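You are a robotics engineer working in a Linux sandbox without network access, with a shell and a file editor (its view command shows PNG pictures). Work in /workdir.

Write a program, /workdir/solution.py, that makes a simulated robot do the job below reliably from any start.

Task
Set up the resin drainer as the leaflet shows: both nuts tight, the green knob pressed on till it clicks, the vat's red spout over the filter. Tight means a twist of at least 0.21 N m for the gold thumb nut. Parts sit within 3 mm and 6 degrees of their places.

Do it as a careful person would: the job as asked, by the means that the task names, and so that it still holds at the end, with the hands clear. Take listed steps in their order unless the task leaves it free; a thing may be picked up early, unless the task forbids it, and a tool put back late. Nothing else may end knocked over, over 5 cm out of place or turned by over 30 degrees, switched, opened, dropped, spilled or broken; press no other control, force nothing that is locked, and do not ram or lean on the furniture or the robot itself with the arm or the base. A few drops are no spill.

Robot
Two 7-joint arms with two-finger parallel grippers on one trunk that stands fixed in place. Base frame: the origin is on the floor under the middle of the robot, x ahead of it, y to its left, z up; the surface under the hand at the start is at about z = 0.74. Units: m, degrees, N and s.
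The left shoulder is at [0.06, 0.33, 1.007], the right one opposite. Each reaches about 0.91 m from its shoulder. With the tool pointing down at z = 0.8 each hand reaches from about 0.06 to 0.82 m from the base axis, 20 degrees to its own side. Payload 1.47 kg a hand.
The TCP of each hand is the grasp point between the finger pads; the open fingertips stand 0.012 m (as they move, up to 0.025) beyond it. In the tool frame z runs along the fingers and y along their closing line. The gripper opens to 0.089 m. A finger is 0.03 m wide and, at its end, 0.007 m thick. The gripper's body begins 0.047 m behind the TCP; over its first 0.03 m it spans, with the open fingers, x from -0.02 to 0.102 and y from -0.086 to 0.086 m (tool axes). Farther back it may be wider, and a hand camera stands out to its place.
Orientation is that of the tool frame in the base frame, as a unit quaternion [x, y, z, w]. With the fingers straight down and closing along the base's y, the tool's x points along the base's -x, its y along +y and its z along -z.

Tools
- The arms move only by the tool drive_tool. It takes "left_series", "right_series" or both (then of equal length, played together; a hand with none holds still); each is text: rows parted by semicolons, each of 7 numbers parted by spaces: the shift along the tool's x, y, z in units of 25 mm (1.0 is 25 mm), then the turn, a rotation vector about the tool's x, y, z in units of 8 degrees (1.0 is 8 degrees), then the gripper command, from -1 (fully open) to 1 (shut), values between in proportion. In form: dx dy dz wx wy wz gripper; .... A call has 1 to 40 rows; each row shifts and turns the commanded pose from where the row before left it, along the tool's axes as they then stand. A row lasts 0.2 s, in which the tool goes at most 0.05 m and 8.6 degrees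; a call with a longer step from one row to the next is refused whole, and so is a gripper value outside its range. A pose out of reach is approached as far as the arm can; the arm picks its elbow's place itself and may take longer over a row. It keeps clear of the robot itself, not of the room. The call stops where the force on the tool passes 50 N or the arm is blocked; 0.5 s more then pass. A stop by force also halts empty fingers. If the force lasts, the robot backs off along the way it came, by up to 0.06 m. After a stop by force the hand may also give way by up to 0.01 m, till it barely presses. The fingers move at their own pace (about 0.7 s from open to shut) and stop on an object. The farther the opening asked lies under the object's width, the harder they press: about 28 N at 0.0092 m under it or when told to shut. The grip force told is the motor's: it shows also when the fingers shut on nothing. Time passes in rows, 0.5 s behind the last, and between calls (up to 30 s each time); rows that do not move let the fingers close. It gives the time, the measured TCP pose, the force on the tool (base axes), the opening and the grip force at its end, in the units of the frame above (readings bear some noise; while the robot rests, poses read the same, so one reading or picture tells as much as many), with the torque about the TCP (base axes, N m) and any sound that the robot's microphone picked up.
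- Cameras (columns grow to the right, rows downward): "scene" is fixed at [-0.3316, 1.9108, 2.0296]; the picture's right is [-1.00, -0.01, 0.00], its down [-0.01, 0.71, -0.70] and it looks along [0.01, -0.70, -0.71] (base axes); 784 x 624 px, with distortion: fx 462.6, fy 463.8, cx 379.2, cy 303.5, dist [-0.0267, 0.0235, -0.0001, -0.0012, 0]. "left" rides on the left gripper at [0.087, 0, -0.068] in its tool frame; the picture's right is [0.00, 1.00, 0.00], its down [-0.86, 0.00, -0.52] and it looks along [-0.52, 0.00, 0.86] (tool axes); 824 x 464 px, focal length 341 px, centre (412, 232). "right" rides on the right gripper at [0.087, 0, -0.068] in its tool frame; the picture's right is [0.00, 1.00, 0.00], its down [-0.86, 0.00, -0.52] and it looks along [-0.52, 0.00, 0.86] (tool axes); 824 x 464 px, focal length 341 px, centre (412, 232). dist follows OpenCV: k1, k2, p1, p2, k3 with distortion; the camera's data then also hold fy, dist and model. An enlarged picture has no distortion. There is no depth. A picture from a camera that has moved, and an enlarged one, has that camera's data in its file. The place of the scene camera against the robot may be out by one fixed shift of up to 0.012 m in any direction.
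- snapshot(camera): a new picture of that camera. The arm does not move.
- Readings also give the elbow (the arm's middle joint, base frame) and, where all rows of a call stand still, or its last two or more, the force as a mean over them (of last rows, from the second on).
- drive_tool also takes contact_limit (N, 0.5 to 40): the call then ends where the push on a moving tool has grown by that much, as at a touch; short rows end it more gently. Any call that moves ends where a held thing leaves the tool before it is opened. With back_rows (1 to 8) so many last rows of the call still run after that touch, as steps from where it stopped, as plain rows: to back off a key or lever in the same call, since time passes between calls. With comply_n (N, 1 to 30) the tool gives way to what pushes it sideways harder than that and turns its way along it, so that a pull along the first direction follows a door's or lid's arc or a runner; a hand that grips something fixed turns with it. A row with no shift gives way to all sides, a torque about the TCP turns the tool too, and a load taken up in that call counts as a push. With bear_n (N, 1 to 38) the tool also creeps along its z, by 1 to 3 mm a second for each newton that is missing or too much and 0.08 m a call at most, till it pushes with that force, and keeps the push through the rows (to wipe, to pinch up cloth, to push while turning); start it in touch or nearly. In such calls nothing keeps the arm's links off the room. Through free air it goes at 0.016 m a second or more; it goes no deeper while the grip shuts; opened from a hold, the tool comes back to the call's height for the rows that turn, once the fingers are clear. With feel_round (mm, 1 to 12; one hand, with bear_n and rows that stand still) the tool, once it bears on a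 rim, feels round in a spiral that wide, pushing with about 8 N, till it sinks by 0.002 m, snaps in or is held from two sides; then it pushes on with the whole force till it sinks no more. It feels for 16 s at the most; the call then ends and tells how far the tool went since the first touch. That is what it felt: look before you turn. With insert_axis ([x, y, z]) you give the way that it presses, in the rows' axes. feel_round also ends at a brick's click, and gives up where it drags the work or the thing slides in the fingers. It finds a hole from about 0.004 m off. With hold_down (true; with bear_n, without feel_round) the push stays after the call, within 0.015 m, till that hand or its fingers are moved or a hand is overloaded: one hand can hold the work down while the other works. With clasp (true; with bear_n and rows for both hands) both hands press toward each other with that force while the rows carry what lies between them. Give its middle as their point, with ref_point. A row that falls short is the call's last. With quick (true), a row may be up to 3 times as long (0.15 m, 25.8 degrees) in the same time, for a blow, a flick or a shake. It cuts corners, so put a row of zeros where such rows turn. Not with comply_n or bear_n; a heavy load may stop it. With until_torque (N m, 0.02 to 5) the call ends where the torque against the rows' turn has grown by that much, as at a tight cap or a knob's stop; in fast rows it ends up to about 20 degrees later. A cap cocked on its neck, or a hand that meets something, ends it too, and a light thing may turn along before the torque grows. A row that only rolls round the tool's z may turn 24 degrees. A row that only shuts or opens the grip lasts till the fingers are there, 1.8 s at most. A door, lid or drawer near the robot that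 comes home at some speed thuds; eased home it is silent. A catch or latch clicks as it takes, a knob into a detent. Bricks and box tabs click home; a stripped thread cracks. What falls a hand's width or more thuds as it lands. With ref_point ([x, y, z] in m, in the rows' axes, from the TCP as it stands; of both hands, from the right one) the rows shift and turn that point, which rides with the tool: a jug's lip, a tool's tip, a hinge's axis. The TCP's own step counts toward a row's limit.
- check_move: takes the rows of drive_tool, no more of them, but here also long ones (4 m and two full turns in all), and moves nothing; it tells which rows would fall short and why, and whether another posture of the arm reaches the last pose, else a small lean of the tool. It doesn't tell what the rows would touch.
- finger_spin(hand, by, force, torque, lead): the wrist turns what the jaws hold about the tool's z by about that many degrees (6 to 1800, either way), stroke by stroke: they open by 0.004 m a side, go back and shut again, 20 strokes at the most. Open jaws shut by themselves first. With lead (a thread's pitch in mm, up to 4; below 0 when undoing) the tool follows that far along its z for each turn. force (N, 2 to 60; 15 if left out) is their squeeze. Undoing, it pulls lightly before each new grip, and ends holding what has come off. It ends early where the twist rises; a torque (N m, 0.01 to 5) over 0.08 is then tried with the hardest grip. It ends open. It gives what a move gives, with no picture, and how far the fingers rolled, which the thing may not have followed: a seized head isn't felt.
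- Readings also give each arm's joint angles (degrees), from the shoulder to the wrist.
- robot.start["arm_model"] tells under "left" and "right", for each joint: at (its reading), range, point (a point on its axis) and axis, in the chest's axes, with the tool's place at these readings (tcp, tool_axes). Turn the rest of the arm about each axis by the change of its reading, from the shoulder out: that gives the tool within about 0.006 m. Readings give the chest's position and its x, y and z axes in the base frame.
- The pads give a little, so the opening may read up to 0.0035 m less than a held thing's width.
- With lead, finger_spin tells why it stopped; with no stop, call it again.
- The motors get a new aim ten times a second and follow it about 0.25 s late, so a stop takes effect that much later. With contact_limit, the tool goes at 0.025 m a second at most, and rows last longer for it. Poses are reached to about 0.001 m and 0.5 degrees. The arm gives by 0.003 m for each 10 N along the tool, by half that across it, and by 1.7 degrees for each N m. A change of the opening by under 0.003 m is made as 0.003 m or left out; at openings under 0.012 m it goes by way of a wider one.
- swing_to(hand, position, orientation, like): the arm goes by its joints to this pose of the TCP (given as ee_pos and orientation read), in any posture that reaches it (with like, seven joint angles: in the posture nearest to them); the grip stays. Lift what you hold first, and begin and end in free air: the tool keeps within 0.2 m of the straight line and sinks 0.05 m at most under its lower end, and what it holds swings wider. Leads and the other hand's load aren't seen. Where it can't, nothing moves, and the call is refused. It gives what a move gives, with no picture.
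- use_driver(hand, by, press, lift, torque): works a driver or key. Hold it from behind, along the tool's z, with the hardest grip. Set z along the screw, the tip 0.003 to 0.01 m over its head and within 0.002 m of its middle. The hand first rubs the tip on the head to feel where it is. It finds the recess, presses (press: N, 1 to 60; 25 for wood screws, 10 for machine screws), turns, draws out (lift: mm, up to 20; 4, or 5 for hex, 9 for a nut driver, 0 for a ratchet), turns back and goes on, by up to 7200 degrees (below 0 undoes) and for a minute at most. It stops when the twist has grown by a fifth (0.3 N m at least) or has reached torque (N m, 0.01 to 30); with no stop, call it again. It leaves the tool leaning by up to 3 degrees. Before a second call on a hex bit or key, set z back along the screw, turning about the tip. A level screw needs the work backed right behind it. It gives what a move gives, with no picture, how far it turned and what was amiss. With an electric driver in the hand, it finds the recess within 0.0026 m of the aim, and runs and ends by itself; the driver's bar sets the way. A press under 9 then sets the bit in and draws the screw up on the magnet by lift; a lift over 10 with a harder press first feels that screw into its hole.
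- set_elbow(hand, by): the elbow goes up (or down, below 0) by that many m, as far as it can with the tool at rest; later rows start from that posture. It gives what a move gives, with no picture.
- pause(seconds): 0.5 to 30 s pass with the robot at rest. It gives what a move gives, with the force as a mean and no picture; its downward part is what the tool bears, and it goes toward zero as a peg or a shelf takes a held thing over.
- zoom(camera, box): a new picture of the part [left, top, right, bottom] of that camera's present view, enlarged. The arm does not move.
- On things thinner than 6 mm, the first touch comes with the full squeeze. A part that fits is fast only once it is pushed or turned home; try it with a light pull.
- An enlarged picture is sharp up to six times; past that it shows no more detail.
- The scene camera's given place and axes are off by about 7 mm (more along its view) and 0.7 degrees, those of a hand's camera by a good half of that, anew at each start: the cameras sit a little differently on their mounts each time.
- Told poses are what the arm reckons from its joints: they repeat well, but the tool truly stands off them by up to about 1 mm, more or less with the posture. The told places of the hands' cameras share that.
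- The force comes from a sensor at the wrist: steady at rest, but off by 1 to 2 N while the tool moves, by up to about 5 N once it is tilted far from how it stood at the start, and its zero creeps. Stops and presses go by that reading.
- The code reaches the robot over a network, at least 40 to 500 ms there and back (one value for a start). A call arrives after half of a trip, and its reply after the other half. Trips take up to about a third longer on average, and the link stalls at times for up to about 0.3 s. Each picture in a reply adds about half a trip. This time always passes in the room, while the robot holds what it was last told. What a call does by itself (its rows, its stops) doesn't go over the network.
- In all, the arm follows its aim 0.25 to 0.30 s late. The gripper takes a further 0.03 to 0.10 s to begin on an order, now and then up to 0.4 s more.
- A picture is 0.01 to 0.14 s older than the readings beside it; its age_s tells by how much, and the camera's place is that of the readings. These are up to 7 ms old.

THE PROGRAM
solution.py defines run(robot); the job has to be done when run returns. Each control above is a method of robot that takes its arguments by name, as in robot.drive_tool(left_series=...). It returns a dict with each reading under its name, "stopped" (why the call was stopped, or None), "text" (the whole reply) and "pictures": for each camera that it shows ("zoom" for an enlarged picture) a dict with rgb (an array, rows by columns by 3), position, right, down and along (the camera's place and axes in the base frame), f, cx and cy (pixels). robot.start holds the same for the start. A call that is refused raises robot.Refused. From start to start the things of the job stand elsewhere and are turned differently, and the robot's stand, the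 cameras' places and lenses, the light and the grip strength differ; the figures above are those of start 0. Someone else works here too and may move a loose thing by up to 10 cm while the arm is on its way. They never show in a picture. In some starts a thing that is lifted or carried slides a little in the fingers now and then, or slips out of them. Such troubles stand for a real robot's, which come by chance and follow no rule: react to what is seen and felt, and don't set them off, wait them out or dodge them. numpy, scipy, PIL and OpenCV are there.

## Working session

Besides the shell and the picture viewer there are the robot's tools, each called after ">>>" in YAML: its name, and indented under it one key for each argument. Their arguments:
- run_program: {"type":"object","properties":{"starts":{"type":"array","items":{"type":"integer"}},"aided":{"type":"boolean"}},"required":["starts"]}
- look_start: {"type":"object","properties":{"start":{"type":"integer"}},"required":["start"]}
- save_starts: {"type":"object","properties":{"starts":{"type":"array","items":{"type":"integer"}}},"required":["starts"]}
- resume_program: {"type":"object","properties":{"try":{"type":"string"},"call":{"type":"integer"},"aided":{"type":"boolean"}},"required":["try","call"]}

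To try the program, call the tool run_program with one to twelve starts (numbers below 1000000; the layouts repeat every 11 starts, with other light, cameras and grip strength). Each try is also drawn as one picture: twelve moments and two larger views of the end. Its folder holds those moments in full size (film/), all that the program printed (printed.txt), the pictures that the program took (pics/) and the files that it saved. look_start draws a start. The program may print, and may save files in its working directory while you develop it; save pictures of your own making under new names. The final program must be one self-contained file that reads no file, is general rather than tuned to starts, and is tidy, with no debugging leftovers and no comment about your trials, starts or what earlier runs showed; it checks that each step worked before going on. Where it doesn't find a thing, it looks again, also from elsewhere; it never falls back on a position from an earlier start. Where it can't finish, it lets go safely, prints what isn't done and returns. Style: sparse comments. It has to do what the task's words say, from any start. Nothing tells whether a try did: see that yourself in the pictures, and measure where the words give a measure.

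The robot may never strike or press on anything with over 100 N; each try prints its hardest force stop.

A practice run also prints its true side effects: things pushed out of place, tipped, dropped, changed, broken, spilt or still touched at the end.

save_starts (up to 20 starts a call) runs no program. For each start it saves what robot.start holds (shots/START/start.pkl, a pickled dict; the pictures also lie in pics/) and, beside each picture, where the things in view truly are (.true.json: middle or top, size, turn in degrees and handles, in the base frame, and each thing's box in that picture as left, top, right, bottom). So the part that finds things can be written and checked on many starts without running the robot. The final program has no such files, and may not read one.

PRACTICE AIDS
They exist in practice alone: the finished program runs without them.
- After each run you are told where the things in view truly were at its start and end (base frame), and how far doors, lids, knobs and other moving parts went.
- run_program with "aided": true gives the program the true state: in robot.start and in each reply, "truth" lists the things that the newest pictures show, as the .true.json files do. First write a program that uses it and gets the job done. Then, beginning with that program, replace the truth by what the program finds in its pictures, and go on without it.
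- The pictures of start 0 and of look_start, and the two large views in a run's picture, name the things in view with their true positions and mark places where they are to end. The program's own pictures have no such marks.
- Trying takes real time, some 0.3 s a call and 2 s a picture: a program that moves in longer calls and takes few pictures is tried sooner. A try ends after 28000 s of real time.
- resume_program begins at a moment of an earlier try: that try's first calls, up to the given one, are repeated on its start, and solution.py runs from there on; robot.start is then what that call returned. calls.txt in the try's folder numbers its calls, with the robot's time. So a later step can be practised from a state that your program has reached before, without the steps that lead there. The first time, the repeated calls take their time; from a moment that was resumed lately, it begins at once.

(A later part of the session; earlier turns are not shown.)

```bash
cd /workdir && cat src/j_world.py
```

```text
# ---------------------------------------------------------------- what stands where

SEARCH_ORDER = ("leaflet", "cradle", "base", "block", "vat", "post1", "post2", "scraper", "funnel", "knob", "cap",
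                "filter", "spindle", "roll", "bottle", "nut1", "nut2")
STEADY, REVERSIBLE = ("cap", "knob", "nut", "vat"), ("cap", "knob", "nut", "post", "spindle")
FLOORS = {None: 0, "base": 14, "block": 34}
IN_BLOCK = {"post": [mm(*at, 6) for at in BLOCK_HOLES], "scraper": [mm(104, -26, 6)]}


class World:
    """poses: the things that are not in a hand. on: what carries them. lost: where a missing thing last was.

    fallen: the kinds of part that were dropped. unsure: whether a thing may lie the other way round."""

    def __init__(self):
        self.poses, self.on, self.lost, self.unsure, self.placed, self.fallen = {}, {}, {}, {}, set(), set()
        self.low, self.high = np.array([0.22, -0.55]), np.array([1.015, 0.5])

    def room(self):
        """The bench, the walls behind and beside it, and space for what is not found yet."""
        solids = [box(840, 1700, 700, 740, (620, 0)), box(100, 2000, 0, 2000, (self.high[0] * 1000 + 50, 0)),
                  box(2000, 100, 0, 2000, (600, self.low[1] * 1000 - 50))]
        if "leaflet" not in self.poses:
            solids.append(box(300, 800, 700, 1020, (900, -400)))
        if not self.poses:
            solids.append(box(820, 1500, 700, 950, (620, 0)))
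        return solids + [(pose @ at, size) for name, pose in self.lost.items() if pose is not None
                         for at, size in part(name).solids]

    def bodies(self, *without):
        return [(part(name).mesh, pose) for name, pose in self.poses.items() if name not in without]

    def loose(self):
        return [name for name in self.poses if name in SEATS and name not in self.placed]

    def seat(self, name):
        parent = SEATS[name].parent
        return (self.poses[parent] if parent in self.placed or parent == "base" else self.seat(parent)) @ SEATS[name].at

    def entry(self, name):
        """The pose to lower a part to, so that it meets the mouth of its seat."""
        seat, depth = self.seat(name), SEATS[name].depth
        if name == "vat":
            return seat @ mm(0, 3.5)
        if name == "cradle":
            a, b = (apply(self.poses[post], STUD[None])[0] for post in ("post1", "post2"))
            return shift(*(a + b)[:2] / 2, seat[2, 3]) @ rot_z(np.degrees(np.arctan2(*(b - a)[1::-1])))
        if kind(name) == "nut":
            return shift(*apply(self.poses["post" + name[-1]], STUD[None])[0, :2], seat[2, 3] + THREAD)
        return shift(*(seat @ shift(0, 0, depth))[:2, 3], seat[2, 3]) @ rot_z(heading(self.poses["base"]))

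    def under(self, name):
        """What a part rests on, from the base up."""
        if name == "base":
            return []
        posts = ["post1", "post2"] if name == "cradle" else ["post" + name[-1]] if kind(name) == "nut" else []
        return self.under(SEATS[name].parent)[:1 if kind(name) in ("nut", "vat") else 3] + [SEATS[name].parent] + posts

    def sits(self, name):
        off = inverse(self.seat(name)) @ self.poses[name]
        highest = 0.0035 + THREAD * (kind(name) == "nut")
        return np.linalg.norm(off[:2, 3]) < 0.005 and -0.004 < off[2, 3] < highest and lean(off) < 6

    def move(self, name, pose):
        change = pose @ inverse(self.poses[name])
        for rider in [rider for rider, carrier in self.on.items() if carrier == name]:
            self.move(rider, change @ self.poses[rider])
        self.poses[name] = pose

    def take(self, name):
        self.on.pop(name, None)
        self.unsure.pop(name, None)
        self.placed.discard(name)
        return self.poses.pop(name, None)

    def lose(self, name, pose):
        for rider in [rider for rider, carrier in self.on.items() if carrier == name]:
            self.lose(rider, self.poses[rider])
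        self.take(name)
        self.lost[name] = pose

    def swap(self, a, b):
        for table in (self.poses, self.on, self.lost, self.unsure):
            table.update({{a: b, b: a}[name]: table.pop(name) for name in {a, b} if name in table})

    def measure_bench(self, views):
        green = cv2.morphologyEx((Ballot(views, ("bench",), {}).level(BENCH) > 0.3).astype(np.uint8),
                                 cv2.MORPH_OPEN, np.ones((3, 3), np.uint8))
        labels, stats = cv2.connectedComponentsWithStats(green)[1:3]
        top = labels == 1 + stats[1:, cv2.CC_STAT_AREA].argmax()
        rows, columns = np.flatnonzero(top.sum(1) > 30), np.flatnonzero(top.sum(0) > 30)
        self.low, self.high = (CORNER + np.array([rows[k], columns[k]]) * CELL for k in (0, -1))

    def judge(self, guess, views):
        """How well the fitted thing explains the pictures: about 1 if it is there, under 0.5 if not."""
        others = self.bodies(guess.name)
        own, bench, seen = tint(guess.name, guess.pose, views, others)
        if kind(guess.name) == "post":
            return (guess.support() + 0.2 * (1 - bench)) * min(1.0, seen / 16)
        score = (guess.support() + 0.2) * min(1.0, 0.3 + 1.4 * own) * (1 - bench) * min(1.0, seen / 12)
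        return score * (0.75 + 0.25 * spout_shows(guess.pose, views, others)) if guess.name == "vat" else score

    def overlaps(self, name, pose):
        balls = skin_balls(name, pose)[:, None]
        return any((Obstacle(part(known).solids, at).gaps(balls) < -0.005).mean() > 0.1 for known, at in self.poses.items())

    def taken(self, name, pose):
        return any(kind(known) == kind(name) and apart(at, pose) < 0.015 for known, at in self.poses.items())

    def guesses(self, name, views, near):
        """Groups of places to try a thing at, the likeliest first: (what would carry it, handicap, guesses)."""
        thing, last = part(name), self.lost.get(name)
        parent = SEATS[name].parent if name in SEATS else None
        if last is not None and (parent in self.placed or parent == "base" and parent in self.poses):
            seats = shift(0, 0, np.linspace(0, THREAD, 3 if kind(name) == "nut" else 1)) @ self.seat(name)
            yield parent, 0.0, [Guess(name, seat, (2, 2, 2, 1.5, 1.5, 2), seat) for seat in seats]
        if kind(name) in IN_BLOCK and "block" in self.poses:
            places = [self.poses["block"] @ turn @ at for turn in rot_z([0, 180]) for at in IN_BLOCK[kind(name)]]
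            yield "block", 0.0, [Guess(name, pose, (1.5, 1.5, 0, 1.5, 1.5, 2), pose) for pose in places]
        cells = CORNER + np.stack(np.mgrid[:CELLS[0], :CELLS[1]], -1) * CELL
        allowed = ((cells > self.low + 0.01) & (cells < self.high - 0.01)).all(2)
        if near is not None:
            allowed &= np.linalg.norm(cells - near[:2], axis=2) < 0.16
        ballot, slack = Ballot(views, thing.colours, self.poses), max(6, 90 * thing.mesh.radius)
        for floor, height in FLOORS.items():
            if floor and not (kind(name) in self.fallen and floor in self.poses):
                continue
            within = allowed.copy()
            if floor:
                local = apply(inverse(self.poses[floor]), np.dstack([cells, np.zeros(CELLS)]))
                within &= (np.abs(local[..., :2]) < part(floor).solids[0][1][:2]).all(2)
            for k, rest in enumerate(thing.rests if within.any() else ()):
                places = [pose for score, pose in ballot.candidates(name, mm(z=height) @ rest, within, 8) if score > 0.1]
                if name == "vat":
                    places = [pose @ rot_z(turn) for pose in places[:3] for turn in (0, 180)]
                handicap = 0.0 if k == 0 else 0.03 if kind(name) in self.fallen else 0.3 if kind(name) in STEADY else 0.06
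                yield None, handicap, [Guess(name, pose, (slack, slack, 0, 0, 0, 4), shift(*middle(name, pose)))
                                       for pose in places]

    def find(self, name, views, near=None, enough=0.6):
        """Look for a thing anywhere on the bench, or round near. Notes its pose if it is found."""
        self.take(name)
        best, found, others = enough, None, self.bodies()
        for carrier, handicap, group in self.guesses(name, views, near):
            for guess in group:
                if best < 0.97 and (carrier or not self.overlaps(name, guess.pose)):
                    score = self.judge(fit(guess, views, others, 0.004), views) - handicap
                    if score > best and not (carrier and self.taken(name, guess.pose)):
                        best, found = score, (guess, carrier)
            if best > (0.97 if kind(name) in self.fallen else 0.85):
                break
        if not found:
            return 0.0
        guess, self.on[name] = found
        self.poses[name] = guess.pose
        if kind(name) in self.fallen and not self.on[name]:
            askew = fit(Guess(name, guess.pose, (3, 3, 3, 6, 6, 6), shift(*middle(name, guess.pose))), views, others)
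            if askew.support() > guess.support() + 0.12:
                self.poses[name] = askew.pose
        self.lost.pop(name, None)
        tumbled = kind(name) in self.fallen or lean(guess.pose) > 10
        self.unsure[name] = tumbled and kind(name) in REVERSIBLE and not self.on[name]
        self.turn_round(name, views)
        if self.on[name] not in (None, "block") and self.sits(name):
            self.placed.add(name)
        return best

    def turn_round(self, name, views):
        """Check which way round a part lies that has tumbled. Tells whether it was taken the wrong way."""
        pose, body = self.poses[name], part(name).solids[0][0]
        flipped = pose @ body @ rot_x(180) @ inverse(body)
        if not self.unsure.get(name) or span(name, flipped)[0] < BENCH - 0.003:
            return False
        same, turned = (fit(Guess(name, at, (3, 3, 0, 0, 0, 2), shift(*middle(name, at))), views, self.bodies(name))
                        for at in (pose, flipped))
        if turned.evidence() > same.evidence() + 4:
            self.poses[name] = turned.pose
        return self.poses[name] is not pose

    def follow(self, name, views, keep=False):
        """Find a thing anew that may have left its place, and tell whether it has.

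        With keep, it stays where it was unless it is seen better elsewhere."""
        old, carrier = self.poses[name], self.on.get(name)
        stays = Guess(name, old, (0, 0, 0, 0, 0, 0))
        stays.trace(views, self.bodies(name))
        score = self.judge(stays, views)
        if self.find(name, views, middle(name, old), max(0.8, score + 0.05)):
            new, self.poses[name] = self.poses[name], old
            moved = not alike_within(name, old, new, 0.006)
            self.move(name, new if moved else old)
            return moved
        if keep or score > 0.75:
            self.poses[name], self.on[name] = old, carrier
            return False
        self.lose(name, old)
        return True

    def refit(self, name, views, slack=None):
        """Fit a known thing anew. Tells how well it fits: 0 if it is not there, None if too little of it shows."""
        pose, others = self.poses[name], self.bodies(name)
        if name in self.placed:
            pose = pose if slack or kind(name) in ("nut", "knob") else self.seat(name)
            guess = Guess(name, pose, slack or SEATS[name].play, pose)
        elif self.on.get(name) == "block":
            guess = Guess(name, pose, slack or (1, 1, 0, 1, 1, 1.5), pose)
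        else:
            turn = min(4.0, 0.15 / part(name).mesh.radius)
            guess = Guess(name, pose, slack or (2.5, 2.5, 0, 0, 0, turn), shift(*middle(name, pose)))
        fit(guess, views, others)
        own, bench, seen = tint(name, guess.pose, views, others)
        if sum(len(outline.local) for outline in guess.outlines) < 25:
            return None
        support = guess.support()
        coloured = seen < 8 or kind(name) == "post" or (bench < 0.35 and (own > 0.25 or support > 0.7))
        if support < 0.33 or not coloured:
            return 0.0
        self.move(name, guess.pose)
        return support

    def gone(self, name, views):
        """Whether neither its colour nor its outline shows where the thing should be."""
        pose, others = self.poses[name], self.bodies(name)
        own, bench, seen = tint(name, pose, views, others)
        if seen < 15 or not (own < 0.1 if name in BRIGHT else kind(name) != "post" and bench > 0.5):
            return False
        return bench > 0.7 or fit(Guess(name, pose, (0.7, 0.7, 0.3, 0, 0, 0)), views, others).support() < 0.6

    @staticmethod
    def finger_guess(views):
        """The open fingers, which stand out where the brightest of several pictures is taken."""
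        first, brightest = views[0], np.max([view.rgb for view in views], axis=(0, 3))
        dark = np.percentile(brightest[380:], 15)
        flat = np.clip((brightest - dark) * 2 + 120, 120, 220).astype(np.uint8)
        view = View(dict(first.picture, rgb=np.dstack([flat] * 3)), first.lens, first.tool, WIDEST, first.arm[:0])
        view.screens = []
        for slack in (6, 3, 0.5):
            guess = fit(Guess("fingers", view.tool, (slack, slack, slack, 0, 0, 0), view.tool), [view], [], 0.003)
            view.lens.mount = inverse(view.told) @ view.tool @ inverse(guess.pose) @ view.camera
        guess = Guess("fingers", view.tool, (0.15, 0.15, 0.15, 0, 0, 0), view.tool)
        guess.trace([view], [])
        return guess

    def calibrate(self, views, fingers, names):
        """Fit a camera's mount to its own fingers and to the things that it saw from several sides."""
        guesses = [Guess(name, self.poses[name], (4, 4, 0, 0, 0, 2)) for name in names]
        for reaches in ((0.005, 0.004, 0.003), (0.002, 0.002, 0.0015)):
            for guess in guesses:
                guess.trace(views, self.bodies(guess.name))
            settle(guesses + [fingers], reaches, [views[0].lens])

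    def survey(self, views):
        groups = [[view for view in views if view.lens is lens] for lens in {view.lens: 0 for view in views}]
        fingers = [self.finger_guess(group) for group in groups]
        self.measure_bench(views)
        for names, enough in ((SEARCH_ORDER[:5], 0.3), (SEARCH_ORDER, 0.6)):
            for name in names:
                self.find(name, views, enough=0.3 if name == "leaflet" else enough)
            for group, guess in zip(groups, fingers):
                self.calibrate(group, guess, [name for name in SEARCH_ORDER[1:5] if name in self.poses])
        self.lost = {name: None for name in SEARCH_ORDER[1:] if name not in self.poses}
        for name in self.loose():
            if lean(self.poses[name]) > 10:
                self.lose(name, self.poses[name])
```

```bash
cd /workdir && cat src/l_worker.py
```

```text
# ---------------------------------------------------------------- looking, taking and putting

SURVEY = (("left", (0.44, 0.36, 1.10), (0,), -15), ("right", (0.40, -0.25, 1.10), (0,), -15),
          ("right", (0.60, -0.38, 1.10), (90, -90), -25), ("right", (0.74, -0.17, 1.11), (180,), -35),
          ("right", (0.36, -0.33, 1.12), (120, 150, 180, 210, 240), 0), ("left", (0.60, 0.10, 1.10), (90, -90), -25),
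          ("left", (0.77, 0.30, 1.10), (180,), -38))
# The cradle goes down with one end higher, so that its holes find their studs one at a time.
TIPPED = mm(-92) @ rot_y(-1.7) @ mm(92)
SQUEEZE = {"roll": 0.009, "post": 0.0105}


class Hold:
    """A part in a hand: its pose in the tool frame as gripped and as last seen, and where it came from."""

    def __init__(self, name, hand, grip, pose, opening, origin, carrier):
        self.name, self.hand, self.grip, self.gripped, self.pose = name, hand, grip, pose, pose
        self.opening, self.origin, self.carrier = opening, origin, carrier
        self.down = unit(-(origin @ inverse(pose))[2, :3] * [1, 0, 1])
        self.shape = "pinched roll" if name == "roll" else name
        self.tries, self.met, self.may_turn = 0, [], part(name).mesh.radius > 0.06


class Worker:
    def __init__(self, robot):
        self.rig, self.world, self.held = Rig(robot), World(), None
        self.tactics, self.sweeps = Tactics(self.rig, self.world), 0

    def travel(self, hand, joints, opening=None, park=True):
        rig = self.rig
        if park:
            self.park(other(hand))
        if opening is not None and opening < rig.asked[hand]:
            rig.jaws(hand, opening)
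        load = skin_balls(self.held.name, self.held.pose) if self.held and self.held.hand == hand else None
        route = Planner(rig, hand, self.world.room(), self.world.poses).route(joints, rig.opening(hand), load)
        if route is None:
            raise Trouble(f"there is no free route for the {hand} arm")
        for posture in route:
            try:
                rig.swing(hand, posture)
            finally:
                self.feel()
        if opening is not None and opening > rig.asked[hand]:
            rig.jaws(hand, opening)

    def park(self, hand):
        parked = self.tactics.parked.get(hand)
        if parked is not None and np.abs(self.rig.joints(hand) - parked)[:6].max() > 8:
            parked[6] = np.clip(self.rig.joints(hand)[6], parked[6] - 20, parked[6] + 20).clip(-150, 150)
            self.travel(hand, parked, park=False)

    def sweep(self):
        """Pictures of the whole bench from above, from other places each time."""
        views, rng = [], np.random.default_rng(self.sweeps)
        spread, self.sweeps = min(self.sweeps, 1), self.sweeps + 1
        for hand, place, yaws, pitch in SURVEY:
            place, yaws = place + spread * rng.uniform(-0.07, 0.05, 3) * [1, 1, 0], np.add(yaws, spread * rng.uniform(-35, 35))
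            planner = Planner(self.rig, hand, self.world.room(), self.world.poses, self.tactics.parked.get(other(hand)))
            way = planner.way(shift(*place) @ hand_down(yaws, pitch), Stroke(), Stroke())
            if way:
                try:
                    self.travel(hand, way.joints, WIDEST)
                except Trouble as trouble:
                    print(trouble)
                views.append(self.rig.snapshot(hand))
        return views

    def survey(self):
        first = [self.rig.view(hand, self.rig.state["pictures"][hand]) for hand in HANDS]
        self.world.survey(first + self.sweep())
        self.tactics.choose_parking()

    def search(self, name):
        """Look for a missing thing: round where it was from several sides, then everywhere."""
        last, views = self.world.lost[name], []
        for _ in range(3 if last is not None else 0):
            near = middle(name, last)
            way = self.tactics.viewpoint(np.array([*near[:2], BENCH + 0.03]), [view.camera[:3, 3] for view in views])
            if way:
                self.travel(way.hand, way.joints)
                views.append(self.rig.snapshot(way.hand))
                if self.world.find(name, views, near, 0.85 if len(views) == 1 else 0.65):
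                    return
        if not self.world.find(name, views + self.sweep(), enough=0.5):
            raise Trouble(f"the {kind(name)} is nowhere to be seen")

    def picture(self, hand, close=None, felt=0.0):
        """A picture, and an enlarged one round close if that is given, with the held part fitted in them."""
        views = [self.rig.snapshot(hand)]
        if close is not None:
            views.append(self.rig.zoom(hand, close, 0.045))
        if self.held:
            self.fit_held(views, felt)
            for view in views:
                view.screens.append((part(self.held.name).mesh, view.tool @ self.held.pose))
        return views

    def fit_held(self, views, felt=0.0):
        """Follow the part in the fingers, where it may have slid down or turned. felt: how much too early it touched."""
        held, others, tool = self.held, self.world.bodies(), views[0].tool
        pads, snug = tool @ shift(0, 0, 0.012), (0.7, 0.3, 0.25, 0.4, 1.0, 0.4)

        def fitted(pose, slack=snug, seen=views[:1]):
            return fit(Guess(held.shape, tool @ pose, slack, pads), seen, others)

        down = unit(-tool[2, :3] * [1, 0, 1])
        ways = [down] if down @ held.down > 0.98 else [down, unit(down + held.down), held.down]
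        slides = [fitted(shift(*way * drop) @ held.pose, (0.8, 0.2, 0.8, 0.2, 0.7, 0.2))
                  for way in ways for drop in np.arange(0.003, 0.048, 0.0025)]
        if held.may_turn:
            slides.append(fitted(held.pose, (3, 0.5, 3, 1.0, 6, 0.5)))
        slid = max(slides, key=Guess.evidence)
        stays = max(fitted(held.pose), fitted(held.gripped), key=Guess.evidence)
        touched = fitted(shift(*down * felt) @ held.pose) if felt > 0.005 else stays
        if slid.evidence() > stays.evidence() + 7 + 0.08 * abs(stays.evidence()):
            held.gripped = inverse(tool) @ slid.pose
        elif touched.evidence() > stays.evidence():
            held.gripped = inverse(tool) @ touched.pose
        held.pose, held.down = inverse(tool) @ fitted(held.gripped, seen=views).pose, down

    def look(self, hand, *names, around=False, close=None):
        """Bring the named things up to date, and with around also check the others that are in view."""
        world, views = self.world, self.picture(hand, close)
        changed = []
        for name in dict.fromkeys([*names, *(world.poses if around else ())]):
            if name not in world.poses or name == "leaflet":
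                continue
            near = np.linalg.norm(middle(name, world.poses[name]) - views[0].tool[:3, 3]) < 0.15 + part(name).mesh.radius
            support = world.refit(name, views) if name in names or near and name not in world.placed else None
            if not support and world.gone(name, views):
                doubt = 2
            elif name in names and name not in world.placed and support is not None:
                doubt = 2 if not support else 1 if support < 0.55 else 0
            else:
                doubt = 0
            if doubt and name in world.placed:
                world.lose(name, world.poses[name])
                changed.append(name)
            elif world.follow(name, views, keep=doubt < 2) if doubt else name in names and world.turn_round(name, views):
                changed.append(name)
        if changed:
            raise Moved(f"the {kind(changed[0])} is not where it was")
        return views

    def feel(self):
        """Check that the held part is still between the fingers."""
        held = self.held
        if held and self.rig.opening(held.hand) < held.opening - max(0.006, 0.2 * held.opening):
            self.abandon()
            raise Moved(f"the {kind(held.name)} has slipped out of the fingers")

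    def abandon(self):
        """Open the jaws and rise clear of a part that will have to be looked for."""
        held, rig, pose = self.held, self.rig, self.here()
        low, high = span(held.name, pose)
        self.world.lose(held.name, shift(0, 0, BENCH - low) @ pose)
        self.world.fallen.add(kind(held.name))
        self.held = None
        rig.jaws(held.hand, held.grip.wide)
        tool = rig.tool(held.hand)
        rig.drive(held.hand, shift(0, 0, high + 0.05 - tool[2, 3]) @ tool, speed=0.06, contact_limit=8)

    def reach(self, name, way):
        """Bring the open fingers round a part, aiming anew from each picture."""
        rig, world, hand = self.rig, self.world, way.hand
        offset = inverse(world.poses[name]) @ way.pose
        self.travel(hand, way.joints, way.come.opening)
        start = rig.tool(hand)
        try:
            for share in (0.4, 0.0):
                self.look(hand, name, around=share > 0)
                goal = way.come.poses(world.poses[name] @ offset, share)
                if rig.drive(hand, goal, speed=0.025, contact_limit=6)["stopped"]:
                    world.follow(name, self.picture(hand))
                    raise Trouble(f"the fingers met something on their way to the {kind(name)}")
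            self.look(hand, name)
            if apart(rig.tool(hand), world.poses[name] @ offset) > 0.0018:
                rig.drive(hand, world.poses[name] @ offset, speed=0.02, contact_limit=6)
        except Trouble:
            rig.drive(hand, start, contact_limit=15)
            raise
        return start

    def pick(self, name, way):
        rig, world, hand, grip = self.rig, self.world, way.hand, way.grip
        start = self.reach(name, way)
        rig.jaws(hand, max(0.0, grip.width - SQUEEZE.get(kind(name), 0.015)))
        if not (-0.007 if name == "roll" else -0.004) < rig.opening(hand) - grip.width < 0.003:
            rig.jaws(hand, grip.wide)
            rig.drive(hand, start, contact_limit=15)
            world.follow(name, self.picture(hand))
            raise Trouble(f"the fingers did not close properly on the {kind(name)}")
        tool, carrier = rig.tool(hand), world.on.get(name)
        origin = world.take(name)
        in_hand = inverse(tool) @ origin
        self.held = Hold(name, hand, grip, centred(name, in_hand, grip), rig.opening(hand), origin, carrier)
        lifted = way.go.poses(tool, 1) @ self.held.pose
        self.carry(lifted, speed=0.04)
        self.picture(hand)
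        if self.height(lifted) < -0.008:
            self.carry(shift(0, 0, -self.height(lifted)) @ self.here(), speed=0.04, contact_limit=8)

    def here(self):
        return self.rig.tool(self.held.hand) @ self.held.pose

    def height(self, goal):
        """How far the held part is above a goal."""
        return self.here()[2, 3] - goal[2, 3]

    def carry(self, *goals, **options):
        """Move the held part straight through the poses."""
        stopped = self.rig.drive(self.held.hand, *(goals @ inverse(self.held.pose)), **options)["stopped"]
        self.feel()
        return stopped

    def lower(self, goal, depth, limit=4):
        """Down past the rim and on till the part rests. Tells how far above the goal it is then."""
        if not (depth and self.carry(shift(0, 0, depth - 0.005) @ goal, speed=0.008, contact_limit=limit)):
            if self.height(goal) < 0.016 or not self.carry(shift(0, 0, 0.006) @ goal, speed=0.02, contact_limit=limit):
                self.carry(shift(0, 0, -0.03) @ goal, speed=0.012, contact_limit=limit)
        return self.height(goal)

    def hover(self, goals, depth):
        """Bring the held part over one of the goals. Tells the way and which goal it is."""
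        held = self.held
        way = self.tactics.put(self.tactics.planner(held.hand), held.name, held.pose, held.grip, goals, depth)
        if not way:
            raise Trouble(f"the {kind(held.name)} can't be put there as it is held")
        self.travel(held.hand, way.joints)
        return way

    def release(self, way):
        held, rig = self.held, self.rig
        self.world.poses[held.name] = self.here()
        self.held = None
        rig.jaws(held.hand, held.grip.loose)
        rig.drive(held.hand, way.go.poses(rig.tool(held.hand), 1), speed=0.06)

    def set_down(self, goals, depth=0.0):
        """Put the held part on the bench, or back into the block."""
        held, world = self.held, self.world
        way = self.hover(goals, depth)
        goal = goals[way.index]
        self.look(held.hand, around=True)
        if not self.carry(shift(0, 0, depth + 0.005) @ goal, speed=0.025, contact_limit=4) or self.height(goal) < depth + 0.008:
            self.lower(goal, depth)
        if self.height(goal) > 0.005:
            self.picture(held.hand, felt=self.height(goal))
        height = self.height(goal)
        if height > 0.005:
            if not depth and any(abs(height - earlier) < 0.004 for earlier in held.met):
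                return self.abandon()
            held.met.append(height)
            self.tactics.blocked.append(middle(held.name, goal)[:2])
            self.carry(shift(0, 0, depth + HOVER) @ self.here(), speed=0.04)
            raise Trouble(f"the {kind(held.name)} met something as it was set down")
        self.release(way)
        world.poses[held.name] = goal if depth else shift(0, 0, BENCH - span(held.name, goal)[0]) @ goal
        world.on[held.name] = "block" if depth else None
        self.look(held.hand, held.name)

    def put_away(self):
        """Free the hand after a mishap."""
        held, world = self.held, self.world
        options = [(alike(held.name, held.origin), SEATS[held.name].depth)] * (held.carrier == "block" and not held.met)
        near = self.rig.tool(held.hand)[:3, 3]
        options += [(mm(z=gap) @ self.tactics.resting(held.name, spot, rest), 0.0) for gap in (0, 4, 8)
                    for rest in part(held.name).rests[held.name == "scraper":] for spot in self.tactics.spots(held.name, near)]
        for goals, depth in options:
            if self.tactics.put(self.tactics.planner(held.hand), held.name, held.pose, held.grip, goals, depth):
                return self.set_down(goals, depth)
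        raise Trouble(f"there is no place to set the {kind(held.name)} down")

    def insert(self):
        """Put the held part into its seat, and let go only once it is all the way in."""
        held, world, misses = self.held, self.world, []
        name, hand = held.name, held.hand
        depth = SEATS[name].depth - THREAD * (kind(name) == "nut")
        held.tries += 1
        way = self.hover(alike(name, world.entry(name)), depth)
        for _ in range(8):
            goal = self.aim(way.index, depth) @ (TIPPED if name == "cradle" else np.eye(4))
            if self.feel_in(goal, depth, misses):
                break
            held.may_turn = True
            self.carry(shift(0, 0, depth + HOVER - self.height(goal)) @ self.here(), speed=0.03)
        else:
            raise Trouble(f"the {kind(name)} does not go into its place")
        if name in ("cradle", "vat"):
            self.carry(self.here() @ (mm(0, -7) if name == "vat" else inverse(TIPPED)), speed=0.008, contact_limit=2.5)
        self.release(way)
        world.poses[name] = world.entry(name) if kind(name) == "nut" else alike(name, world.seat(name))[way.index]
        world.placed.add(name)
        world.on[name] = SEATS[name].parent
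        self.confirm(hand, name)

    def aim(self, index, depth):
        """Come down to just over the seat, picture by picture. Tells the pose to lower the part to."""
        held, world = self.held, self.world
        name, under = held.name, world.under(held.name)

        def goal():
            return alike(name, world.entry(name))[index]

        def close():
            return None if name in ("cradle", "vat") else goal()[:3, 3] + Z * depth

        self.look(held.hand, *under, around=True, close=close() if kind(name) in ("roll", "knob", "nut") else None)
        for _ in range(3):
            stopped = self.carry(shift(0, 0, depth + 0.007) @ goal(), speed=0.025, contact_limit=4)
            views = self.picture(held.hand, close(), felt=(self.height(goal()) - depth) * bool(stopped))
            for below in under[-2:] if name == "cradle" else under[-1:]:
                world.refit(below, views, (0.7, 0.7, 0, 0, 0, 0.1))
            if np.linalg.norm((self.here() - goal())[:2, 3]) < 0.003:
                break
            self.carry(shift(0, 0, depth + HOVER) @ goal(), speed=0.04)
        return goal()

    def feel_in(self, goal, depth, misses):
        """Touch down at one likely place after another till the part goes in. Tells whether it did."""
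        held, height = self.held, depth
        for _ in range(7):
            seen = (goal @ inverse(held.pose) @ held.gripped)[:2, 3]
            aim = shift(*next_try([at[:2] - seen for at in misses if abs(at[2] - height) < 0.003]), 0) @ goal
            clear = max(self.height(goal), height + 0.002)
            self.carry(shift(0, 0, clear - self.height(goal)) @ self.here(), shift(0, 0, clear) @ aim,
                       speed=0.02, contact_limit=6)
            height = self.lower(aim, min(depth, clear))
            if 0.002 < height < 0.6 * depth:
                height = self.lower(aim, 0, 9)
            if height < min(0.5 * depth, 0.009):
                return height > -0.028
            misses.append(np.append((self.rig.tool(held.hand) @ held.gripped)[:2, 3], height))
        return False

    def confirm(self, hand, name):
        """See that a part which was let go sits where it belongs."""
        world = self.world
        views = self.look(hand, *world.under(name), around=True)
        if not (world.refit(name, views, (2, 2, 2, 1.5, 1.5, 2)) or 0) > 0.5 or not world.sits(name):
            world.lose(name, world.poses[name])
            raise Moved(f"the {kind(name)} is not seen to sit right")


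def next_try(misses):
    """The likeliest place of a seat's mouth, round where it is seen, given the places where it is not."""
    spots = np.mgrid[-20:21, -20:21].reshape(2, -1).T * 0.00025
    odds = 1 / (1 + (spots ** 2).sum(1) / 0.0025 ** 2) ** 2
    for miss in misses:
        odds *= 1 - 0.9 * np.exp(-((spots - miss) ** 2).sum(1) / 0.00085 ** 2)
    return spots[odds.argmax()]


def centred(name, in_hand, grip):
    """The part's pose in the tool frame once the pads have squared and centred it."""
    ideal = inverse(alike(name, np.eye(4)) @ grip.pose)
    ideal = ideal[np.argmax([np.trace(pose[:3, :3].T @ in_hand[:3, :3]) for pose in ideal])]
    pads = np.array([0, 0, fingertip(grip.width) - 0.012])
    x, _, z = apply(in_hand @ inverse(ideal), pads[None])[0]
    about_y = np.degrees(turn_between(np.eye(4), in_hand @ inverse(ideal))[1])
    return shift(x, 0, z) @ rot_y(about_y) @ shift(*-pads) @ inverse(grip.pose)
```

```bash
cd /workdir && cat src/m_job.py src/k_tactics.py
```

```text
# ---------------------------------------------------------------- the job

TIGHT = 0.25
FASTENED = ("knob", "nut1", "nut2")


class Job(Worker):
    def __init__(self, robot):
        super().__init__(robot)
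        self.fast, self.checked = set(), {}

    def done(self, name):
        return name in self.world.placed and (name in self.fast or name not in FASTENED)

    def next_part(self):
        return next((name for name in ORDER if not self.done(name)), None)

    def fetch(self, transfer, fixed=()):
        """Clear the way for a transfer, or if it is clear take the part. Tells whether it is in the hand."""
        name, pick = transfer.name, transfer.pick
        if transfer.blockers:
            self.set_aside(min(transfer.blockers, key=ORDER.index), (*fixed, name))
            return False
        key = (kind(name), pick.hand, pick.grip)
        self.tactics.shunned[key] = self.tactics.shunned.get(key, 0) + 0.5
        self.fast.discard(name)
        self.pick(name, pick)
        return True

    def set_aside(self, name, fixed=(), transfer=None):
        transfer = transfer or self.tactics.to_spot(name, fixed)
        if not transfer:
            self.world.lose(name, self.world.poses[name])
            raise Trouble(f"the {kind(name)} can't be taken where it seems to be")
        if self.fetch(transfer, fixed):
            self.set_down(alike(name, transfer.goal))

    def boxed_in(self, name):
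        """A later part that could not be taken any more once this one is in place."""
        world, tactics = self.world, self.tactics
        others = [later for later in world.loose() if later != name]
        for later in others:
            if apart(self.checked.get(later, np.eye(4)), world.poses[later]) > 0.01:
                if tactics.reachable(later, *tactics.future(later)):
                    self.checked[later] = world.poses[later]
                elif (not tactics.reachable(later, {**world.poses, name: world.seat(name)}, others)
                      and tactics.reachable(later, world.poses, world.loose())):
                    return later

    def install(self, name):
        world, tactics = self.world, self.tactics
        twin = kind(name) + "2"
        if twin != name and twin in world.loose():
            first = tactics.to_seat(name)
            world.swap(name, twin)
            if cheapest([first, tactics.to_seat(name)]) is first:
                world.swap(name, twin)
        early = self.boxed_in(name)
        if early:
            return self.set_aside(early)
        direct = tactics.to_seat(name)
        if not direct or direct.cost > 6:
            staged = tactics.to_spot(name, limit=direct.cost - 3 if direct else np.inf)
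            if staged or not direct:
                return self.set_aside(name, (), staged)
        if self.fetch(direct):
            self.rig.heard = ""
            self.insert()

    def press_knob(self):
        rig, world = self.rig, self.world
        way = self.tactics.press(world.poses["knob"] @ mm(z=19))
        if not way:
            raise Trouble("the knob can't be pressed from any side")
        offset = inverse(world.poses["knob"]) @ way.pose
        self.travel(way.hand, way.joints, 0.0)
        self.look(way.hand, "base", "roll", "knob")
        goal = world.poses["knob"] @ offset
        rig.drive(way.hand, shift(0, 0, 0.005) @ goal, contact_limit=5)
        for force in (16, 26, 34, 40):
            rig.drive(way.hand, shift(0, 0, -0.03) @ goal, speed=0.008, contact_limit=force)
            if rig.clicked():
                self.fast.add("knob")
                break
        rig.drive(way.hand, way.go.poses(goal, 1), speed=0.06)
        if "knob" not in self.fast:
            raise Trouble("the knob has not clicked")
        self.confirm(way.hand, "knob")

    def screw(self, name):
        """Run a nut down stroke by stroke, then tighten it while reading the twist."""
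        rig, world = self.rig, self.world
        way, sweep = self.tactics.wrench(name)
        if not way:
            raise Trouble("the nut can't be turned from any side")
        hand, grip = way.hand, way.grip
        world.poses[name] = shift(*world.poses[name][:3, 3])
        way.pose = shift(*(world.poses[name] - world.seat(name))[:3, 3]) @ way.pose
        offset = inverse(world.poses[name]) @ way.pose
        self.reach(name, way)
        try:
            turned = 0.0
            while turned < 4000:
                nut, rest = world.poses[name], world.seat(name)[2, 3]
                rig.drive(hand, nut @ offset, speed=0.02)
                rig.jaws(hand, grip.width - 0.015)
                if abs(rig.opening(hand) - grip.width) > 0.003:
                    raise Trouble("the fingers did not close properly on the nut")
                sink = min(LEAD * sweep / 360, max(0.0, nut[2, 3] - rest))
                went, firm = rig.circle(hand, nut[:3, 3], -sweep, -sink, until_torque=0.12)
                rig.jaws(hand, grip.loose)
                if firm:
                    more, twist_now = self.tighten(hand, grip, nut[:3, 3], sweep + went)
                    went += more
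                    if twist_now >= TIGHT:
                        self.fast.add(name)
                        break
                turned -= went
                rig.circle(hand, nut[:3, 3], -went, 0.0)
                world.poses[name] = shift(0, 0, sink * went / sweep) @ nut
                self.look(hand, "cradle", name)
            else:
                raise Trouble("the nut does not get tight")
        finally:
            rig.jaws(hand, grip.loose)
            rig.drive(hand, way.go.poses(rig.tool(hand), 1), speed=0.06)
        world.poses[name] = world.seat(name)
        self.confirm(hand, name)

    def tighten(self, hand, grip, centre, room):
        """Turn on in small steps. Tells the turn, and the twist: what the reading falls by as the jaws open."""
        rig, went = self.rig, 0.0
        zero = reading = rig.twist_about(hand, centre)
        rig.jaws(hand, grip.width - 0.015)
        while reading - zero < TIGHT + 0.035 and room + went > 2 and went > -60:
            went += rig.circle(hand, centre, -min(room + went, 7 if went and reading - zero < 0.1 else 3), 0.0, step=2)[0]
            reading = rig.twist_about(hand, centre)
        rig.jaws(hand, grip.loose)
        return went, reading - rig.twist_about(hand, centre)

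    def step(self):
        """Do the next thing that needs doing."""
        world, name = self.world, self.next_part()
        if self.held and self.held.name == name and self.held.tries < 2 and set(world.under(name)) <= set(world.poses):
            self.insert()
        elif self.held:
            self.put_away()
        elif world.lost:
            self.search(min(world.lost, key=SEARCH_ORDER.index))
        elif name not in world.placed:
            self.install(name)
        elif name == "knob":
            self.press_knob()
        else:
            self.screw(name)

    def work(self):
        mishaps = {}
        self.survey()
        while self.next_part():
            name = self.next_part()
            try:
                self.step()
                mishaps[name] = mishaps.get(name, 0) + 0.3
            except Trouble as trouble:
                print(f"{trouble}; trying again")
                mishaps[name] = mishaps.get(name, 0) + (0.5 if isinstance(trouble, Moved) else 1)
            if mishaps[name] > 12:
                return

    def let_go(self):
        """The last resort: lower the held part till it rests on something, and open the jaws."""
        drop = span(self.held.name, self.here())[0] - BENCH + 0.03
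        self.carry(shift(0, 0, -drop) @ self.here(), speed=0.025, contact_limit=4)
        self.abandon()

    def finish(self):
        """Let go of whatever is held and bring the hands clear."""
        for action in (self.put_away, self.put_away, self.put_away, self.let_go):
            if self.held:
                attempt(action)
        for hand in HANDS:
            attempt(self.park, hand)


def attempt(action, *arguments):
    try:
        action(*arguments)
    except Trouble as trouble:
        print(trouble)


def run(robot):
    job = Job(robot)
    try:
        job.work()
    finally:
        job.finish()
        missing = [name for name in ORDER if not job.done(name)]
        print("Not done: " + ", ".join(missing) if missing else "The drainer is set up.")
# ---------------------------------------------------------------- which hand, which grip, by way of where

STEPS = (("cap", "scraper"), ("bottle", "spindle"), ("funnel", "roll"), ("filter", "knob"), ("post1", "post2"),
         ("cradle",), ("nut1", "nut2"), ("vat",))
ORDER = [name for step in STEPS for name in step]
HOVER, HOLE = 0.04, 0.028
YAWS = np.arange(0, 360, 15.0)


class Transfer:
    """One hand takes a part by one grip and brings it to a goal."""

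    def __init__(self, name, pick, put, goal, cost):
        self.name, self.pick, self.put, self.goal, self.cost = name, pick, put, goal, cost
        self.blockers = pick.blockers | put.blockers


def cheapest(options):
    return min((option for option in options if option), key=lambda option: option.cost, default=None)


class Tactics:
    def __init__(self, rig, world):
        self.rig, self.world, self.shunned, self.parked, self.blocked = rig, world, {}, {}, []

    def planner(self, hand, poses=None):
        poses = self.world.poses if poses is None else poses
        return Planner(self.rig, hand, self.world.room(), poses, self.parked.get(other(hand)))

    def choose_parking(self):
        for hand, side in zip(HANDS, (1, -1)):
            poses = np.concatenate([shift(x, side * y, 1.16) @ hand_down(YAWS) for x, y in ((0.27, 0.4), (0.33, 0.34))])
            way = self.planner(hand).way(poses, Stroke(), Stroke(), travel=0.2, costs=np.repeat([0, 0.6], len(YAWS)))
            self.parked[hand] = way.joints if way else self.rig.joints(hand)

    def pick(self, planner, name, pose, grip, movable=()):
        load, touched = skin_balls(name, inverse(grip.pose)), planner.touching(name, pose, 0.002)
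        sunk = SEATS[name].depth if SEATS[name].parent in touched else HOLE if "block" in touched else 0.01
        lift, way = Stroke(Z * (sunk + HOVER), 0, grip.width, load), None
        for come in (Stroke(back=0.07, opening=grip.wide, around=grip),
                     Stroke(Z * 0.065, 0.015, grip.wide, around=grip, cost=0.3)):
            if not way or way.cost > 1.5:
                way = cheapest([way, planner.way(alike(name, pose) @ grip.pose, come, lift, name, touched, movable)])
        if way:
            way.grip = grip
            way.cost += grip.cost + self.shunned.get((kind(name), planner.hand, grip), 0)
        return way

    def put(self, planner, name, in_hand, grip, goals, depth, movable=()):
        come, way = Stroke(Z * (depth + HOVER), 0, grip.width, skin_balls(name, in_hand)), None
        touched = planner.touching(name, goals[0], 0.004) if depth else []
        for go in (Stroke(back=0.06, opening=grip.loose, around=grip),
                   Stroke(Z * 0.055, 0.005, grip.loose, around=grip, cost=0.3)):
            if not way or way.cost > 1.5:
                way = cheapest([way, planner.way(goals @ inverse(in_hand), come, go, name, touched, movable)])
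        return way

    def transfer(self, name, poses, goals, depth, movable, picks=None, limit=np.inf):
        """The cheapest transfer of a part, among things that stand at poses, to one of the goals."""
        picks, best = {} if picks is None else picks, None
        rest = {known: pose for known, pose in poses.items() if known != name}
        planners = {hand: (self.planner(hand, poses), self.planner(hand, rest)) for hand in HANDS}
        for grip in sorted(part(name).grips, key=lambda grip: grip.cost):
            for hand, (before, after) in planners.items():
                if grip.cost + 0.4 > limit:
                    return best
                if (hand, grip) not in picks:
                    picks[hand, grip] = self.pick(before, name, poses[name], grip, movable)
                pick = picks[hand, grip]
                if pick and pick.cost + 0.2 < limit:
                    after.now = pick.joints
                    put = self.put(after, name, inverse(grip.pose), grip, goals, depth, movable)
                    if put and pick.cost + put.cost < limit:
                        best = Transfer(name, pick, put, goals[put.index], pick.cost + put.cost)
                        limit = best.cost
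        return best

    def future(self, name):
        """How things will stand when it is the part's turn, and which of them will still be loose."""
        before = [earlier for earlier in ORDER[:ORDER.index(name)] if earlier not in self.world.placed]
        poses = {**self.world.poses, **{earlier: self.world.seat(earlier) for earlier in before}}
        return poses, [loose for loose in self.world.loose() if loose not in before and loose != name]

    def to_seat(self, name, pose=None, limit=np.inf):
        poses, movable = self.future(name)
        poses[name] = poses[name] if pose is None else pose
        return self.transfer(name, poses, alike(name, self.world.seat(name)), SEATS[name].depth, movable, None, limit)

    def reachable(self, name, poses, movable):
        planners = [self.planner(hand, poses) for hand in HANDS]
        movable = [loose for loose in movable if loose != name]
        return any(self.pick(planner, name, poses[name], grip, movable) for grip in part(name).grips for planner in planners)

    def press(self, top):
        """A way to bring the tips of the shut fingers down on a point."""
        tilts = np.array(MILD)
        tips = [Grip(0, 0, tilt, beyond=15 / np.tan(np.radians(abs(tilt) or 90))).pose for tilt in tilts]
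        poses = np.concatenate([shift(*top[:3, 3]) @ rot_z(YAWS) @ pose for pose in tips])
        stroke, costs = Stroke(Z * 0.04, 0.0, 0.0), np.repeat(np.abs(tilts) / 15, len(YAWS))
        return cheapest(self.planner(hand).way(poses, stroke, stroke, "knob", ["roll", "spindle"], costs=costs)
                        for hand in HANDS)

    def wrench(self, name):
        """A way to take hold of a nut, and the angle that the hand can then turn it clockwise."""
        seat, best = self.world.seat(name), (np.inf, None, 0)
        for grip in part(name).grips[:len(MILD)]:
            for hand in HANDS:
                if grip.cost + 0.8 < best[0]:
                    way, sweep = self.planner(hand, {**self.world.poses, name: seat}).sweep(shift(*seat[:3, 3]), grip, name)
                    if way and way.cost + grip.cost + 300 / sweep < best[0]:
                        way.grip, best = grip, (way.cost + grip.cost + 300 / sweep, way, sweep)
        return best[1:]

    def spots(self, name, near, count=7):
        """Free places on the bench, best first."""
        world = self.world
        grid = np.mgrid[0.29:0.72:0.02, -0.44:0.45:0.02].reshape(2, -1).T
        gap = np.minimum(grid[:, 0] - world.low[0] + 0.04, grid[:, 1] - world.low[1] - 0.03)
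        for known, pose in world.poses.items():
            if known != name:
                points = apply(pose, part(known).skin)
                room = np.linalg.norm(grid[:, None] - points[:, :2], axis=2) - 0.15 * (points[:, 2] - BENCH)
                gap = np.minimum(gap, room.min(1) - 0.03 * (known == "base"))
        for spot in self.blocked:
            gap = np.minimum(gap, np.linalg.norm(grid - spot, axis=1) - 0.05)
        gap -= 0.8 * part(name).mesh.radius
        score = np.minimum(gap, 0.08) - 0.1 * np.abs(grid[:, 0] - 0.42) - 0.04 * np.linalg.norm(grid - near[:2], axis=1)
        score[gap < 0.0] = -np.inf
        while count and np.isfinite(score.max()):
            spot, count = grid[score.argmax()], count - 1
            score[np.linalg.norm(grid - spot, axis=1) < 0.09] = -np.inf
            yield spot

    @staticmethod
    def resting(name, spot, rest):
        """The poses in which the part may lie so on that spot."""
        poses = shift(*spot, BENCH) @ rot_z(YAWS) @ shift(*-middle(name, rest)[:2]) @ rest
        return poses if abs(rest[2, 2]) > 0.99 else np.concatenate([alike(name, pose)[::2] for pose in poses[::2]])

    def to_spot(self, name, fixed=(), limit=np.inf):
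        """The cheapest transfer to a free place from which the part can go on to its seat."""
        world, picks, best, tried = self.world, {}, None, 0
        movable = [loose for loose in world.loose() if loose != name and loose not in fixed]
        for rest in part(name).rests[name == "scraper":]:
            for spot in self.spots(name, middle(name, world.poses[name])):
                first = self.transfer(name, world.poses, self.resting(name, spot, rest), 0, movable, picks, limit - 1)
                second = first and self.to_seat(name, first.goal, limit - first.cost)
                if second:
                    first.cost += second.cost
                    best, limit, tried = first, first.cost, tried + 1
                if tried >= 2 or (best and best.cost < 4):
                    return best
            if best:
                break
        return best

    def viewpoint(self, point, seen_from=(), distance=0.3, hands=HANDS):
        """A way to bring a camera to where it sees the point, from another side than before."""
        poses = np.concatenate([hand_down(YAWS[::2], pitch) for pitch in (10, -10, -25, -40, -55)])
        poses = shift(*point) @ poses @ shift(*-(EYE + GAZE * distance))
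        eyes = apply(poses, EYE[None])[:, 0]
        rays = point + (eyes - point)[:, None] * np.linspace(0.15, 1, 16)[:, None]
        rays = np.concatenate([rays, np.full(rays.shape[:2] + (1,), 0.004)], 2)
        costs = np.where(poses[:, 2, 3] < BENCH + 0.2, np.inf, 1.5 * (1 - unit(eyes - point)[:, 2]))
        for eye in seen_from:
            costs += 3 * np.maximum(0, unit(eyes - point) @ unit(eye - point) - 0.6)
        ways = []
        for hand in hands:
            planner = self.planner(hand)
            hidden = np.min(list(planner.gaps(rays, ["room"]).values()), axis=0, initial=1) < 0
            stay = Stroke(opening=self.rig.opening(hand))
            ways.append(planner.way(poses, stay, stay, costs=costs + 2 * hidden))
        return cheapest(ways)
```

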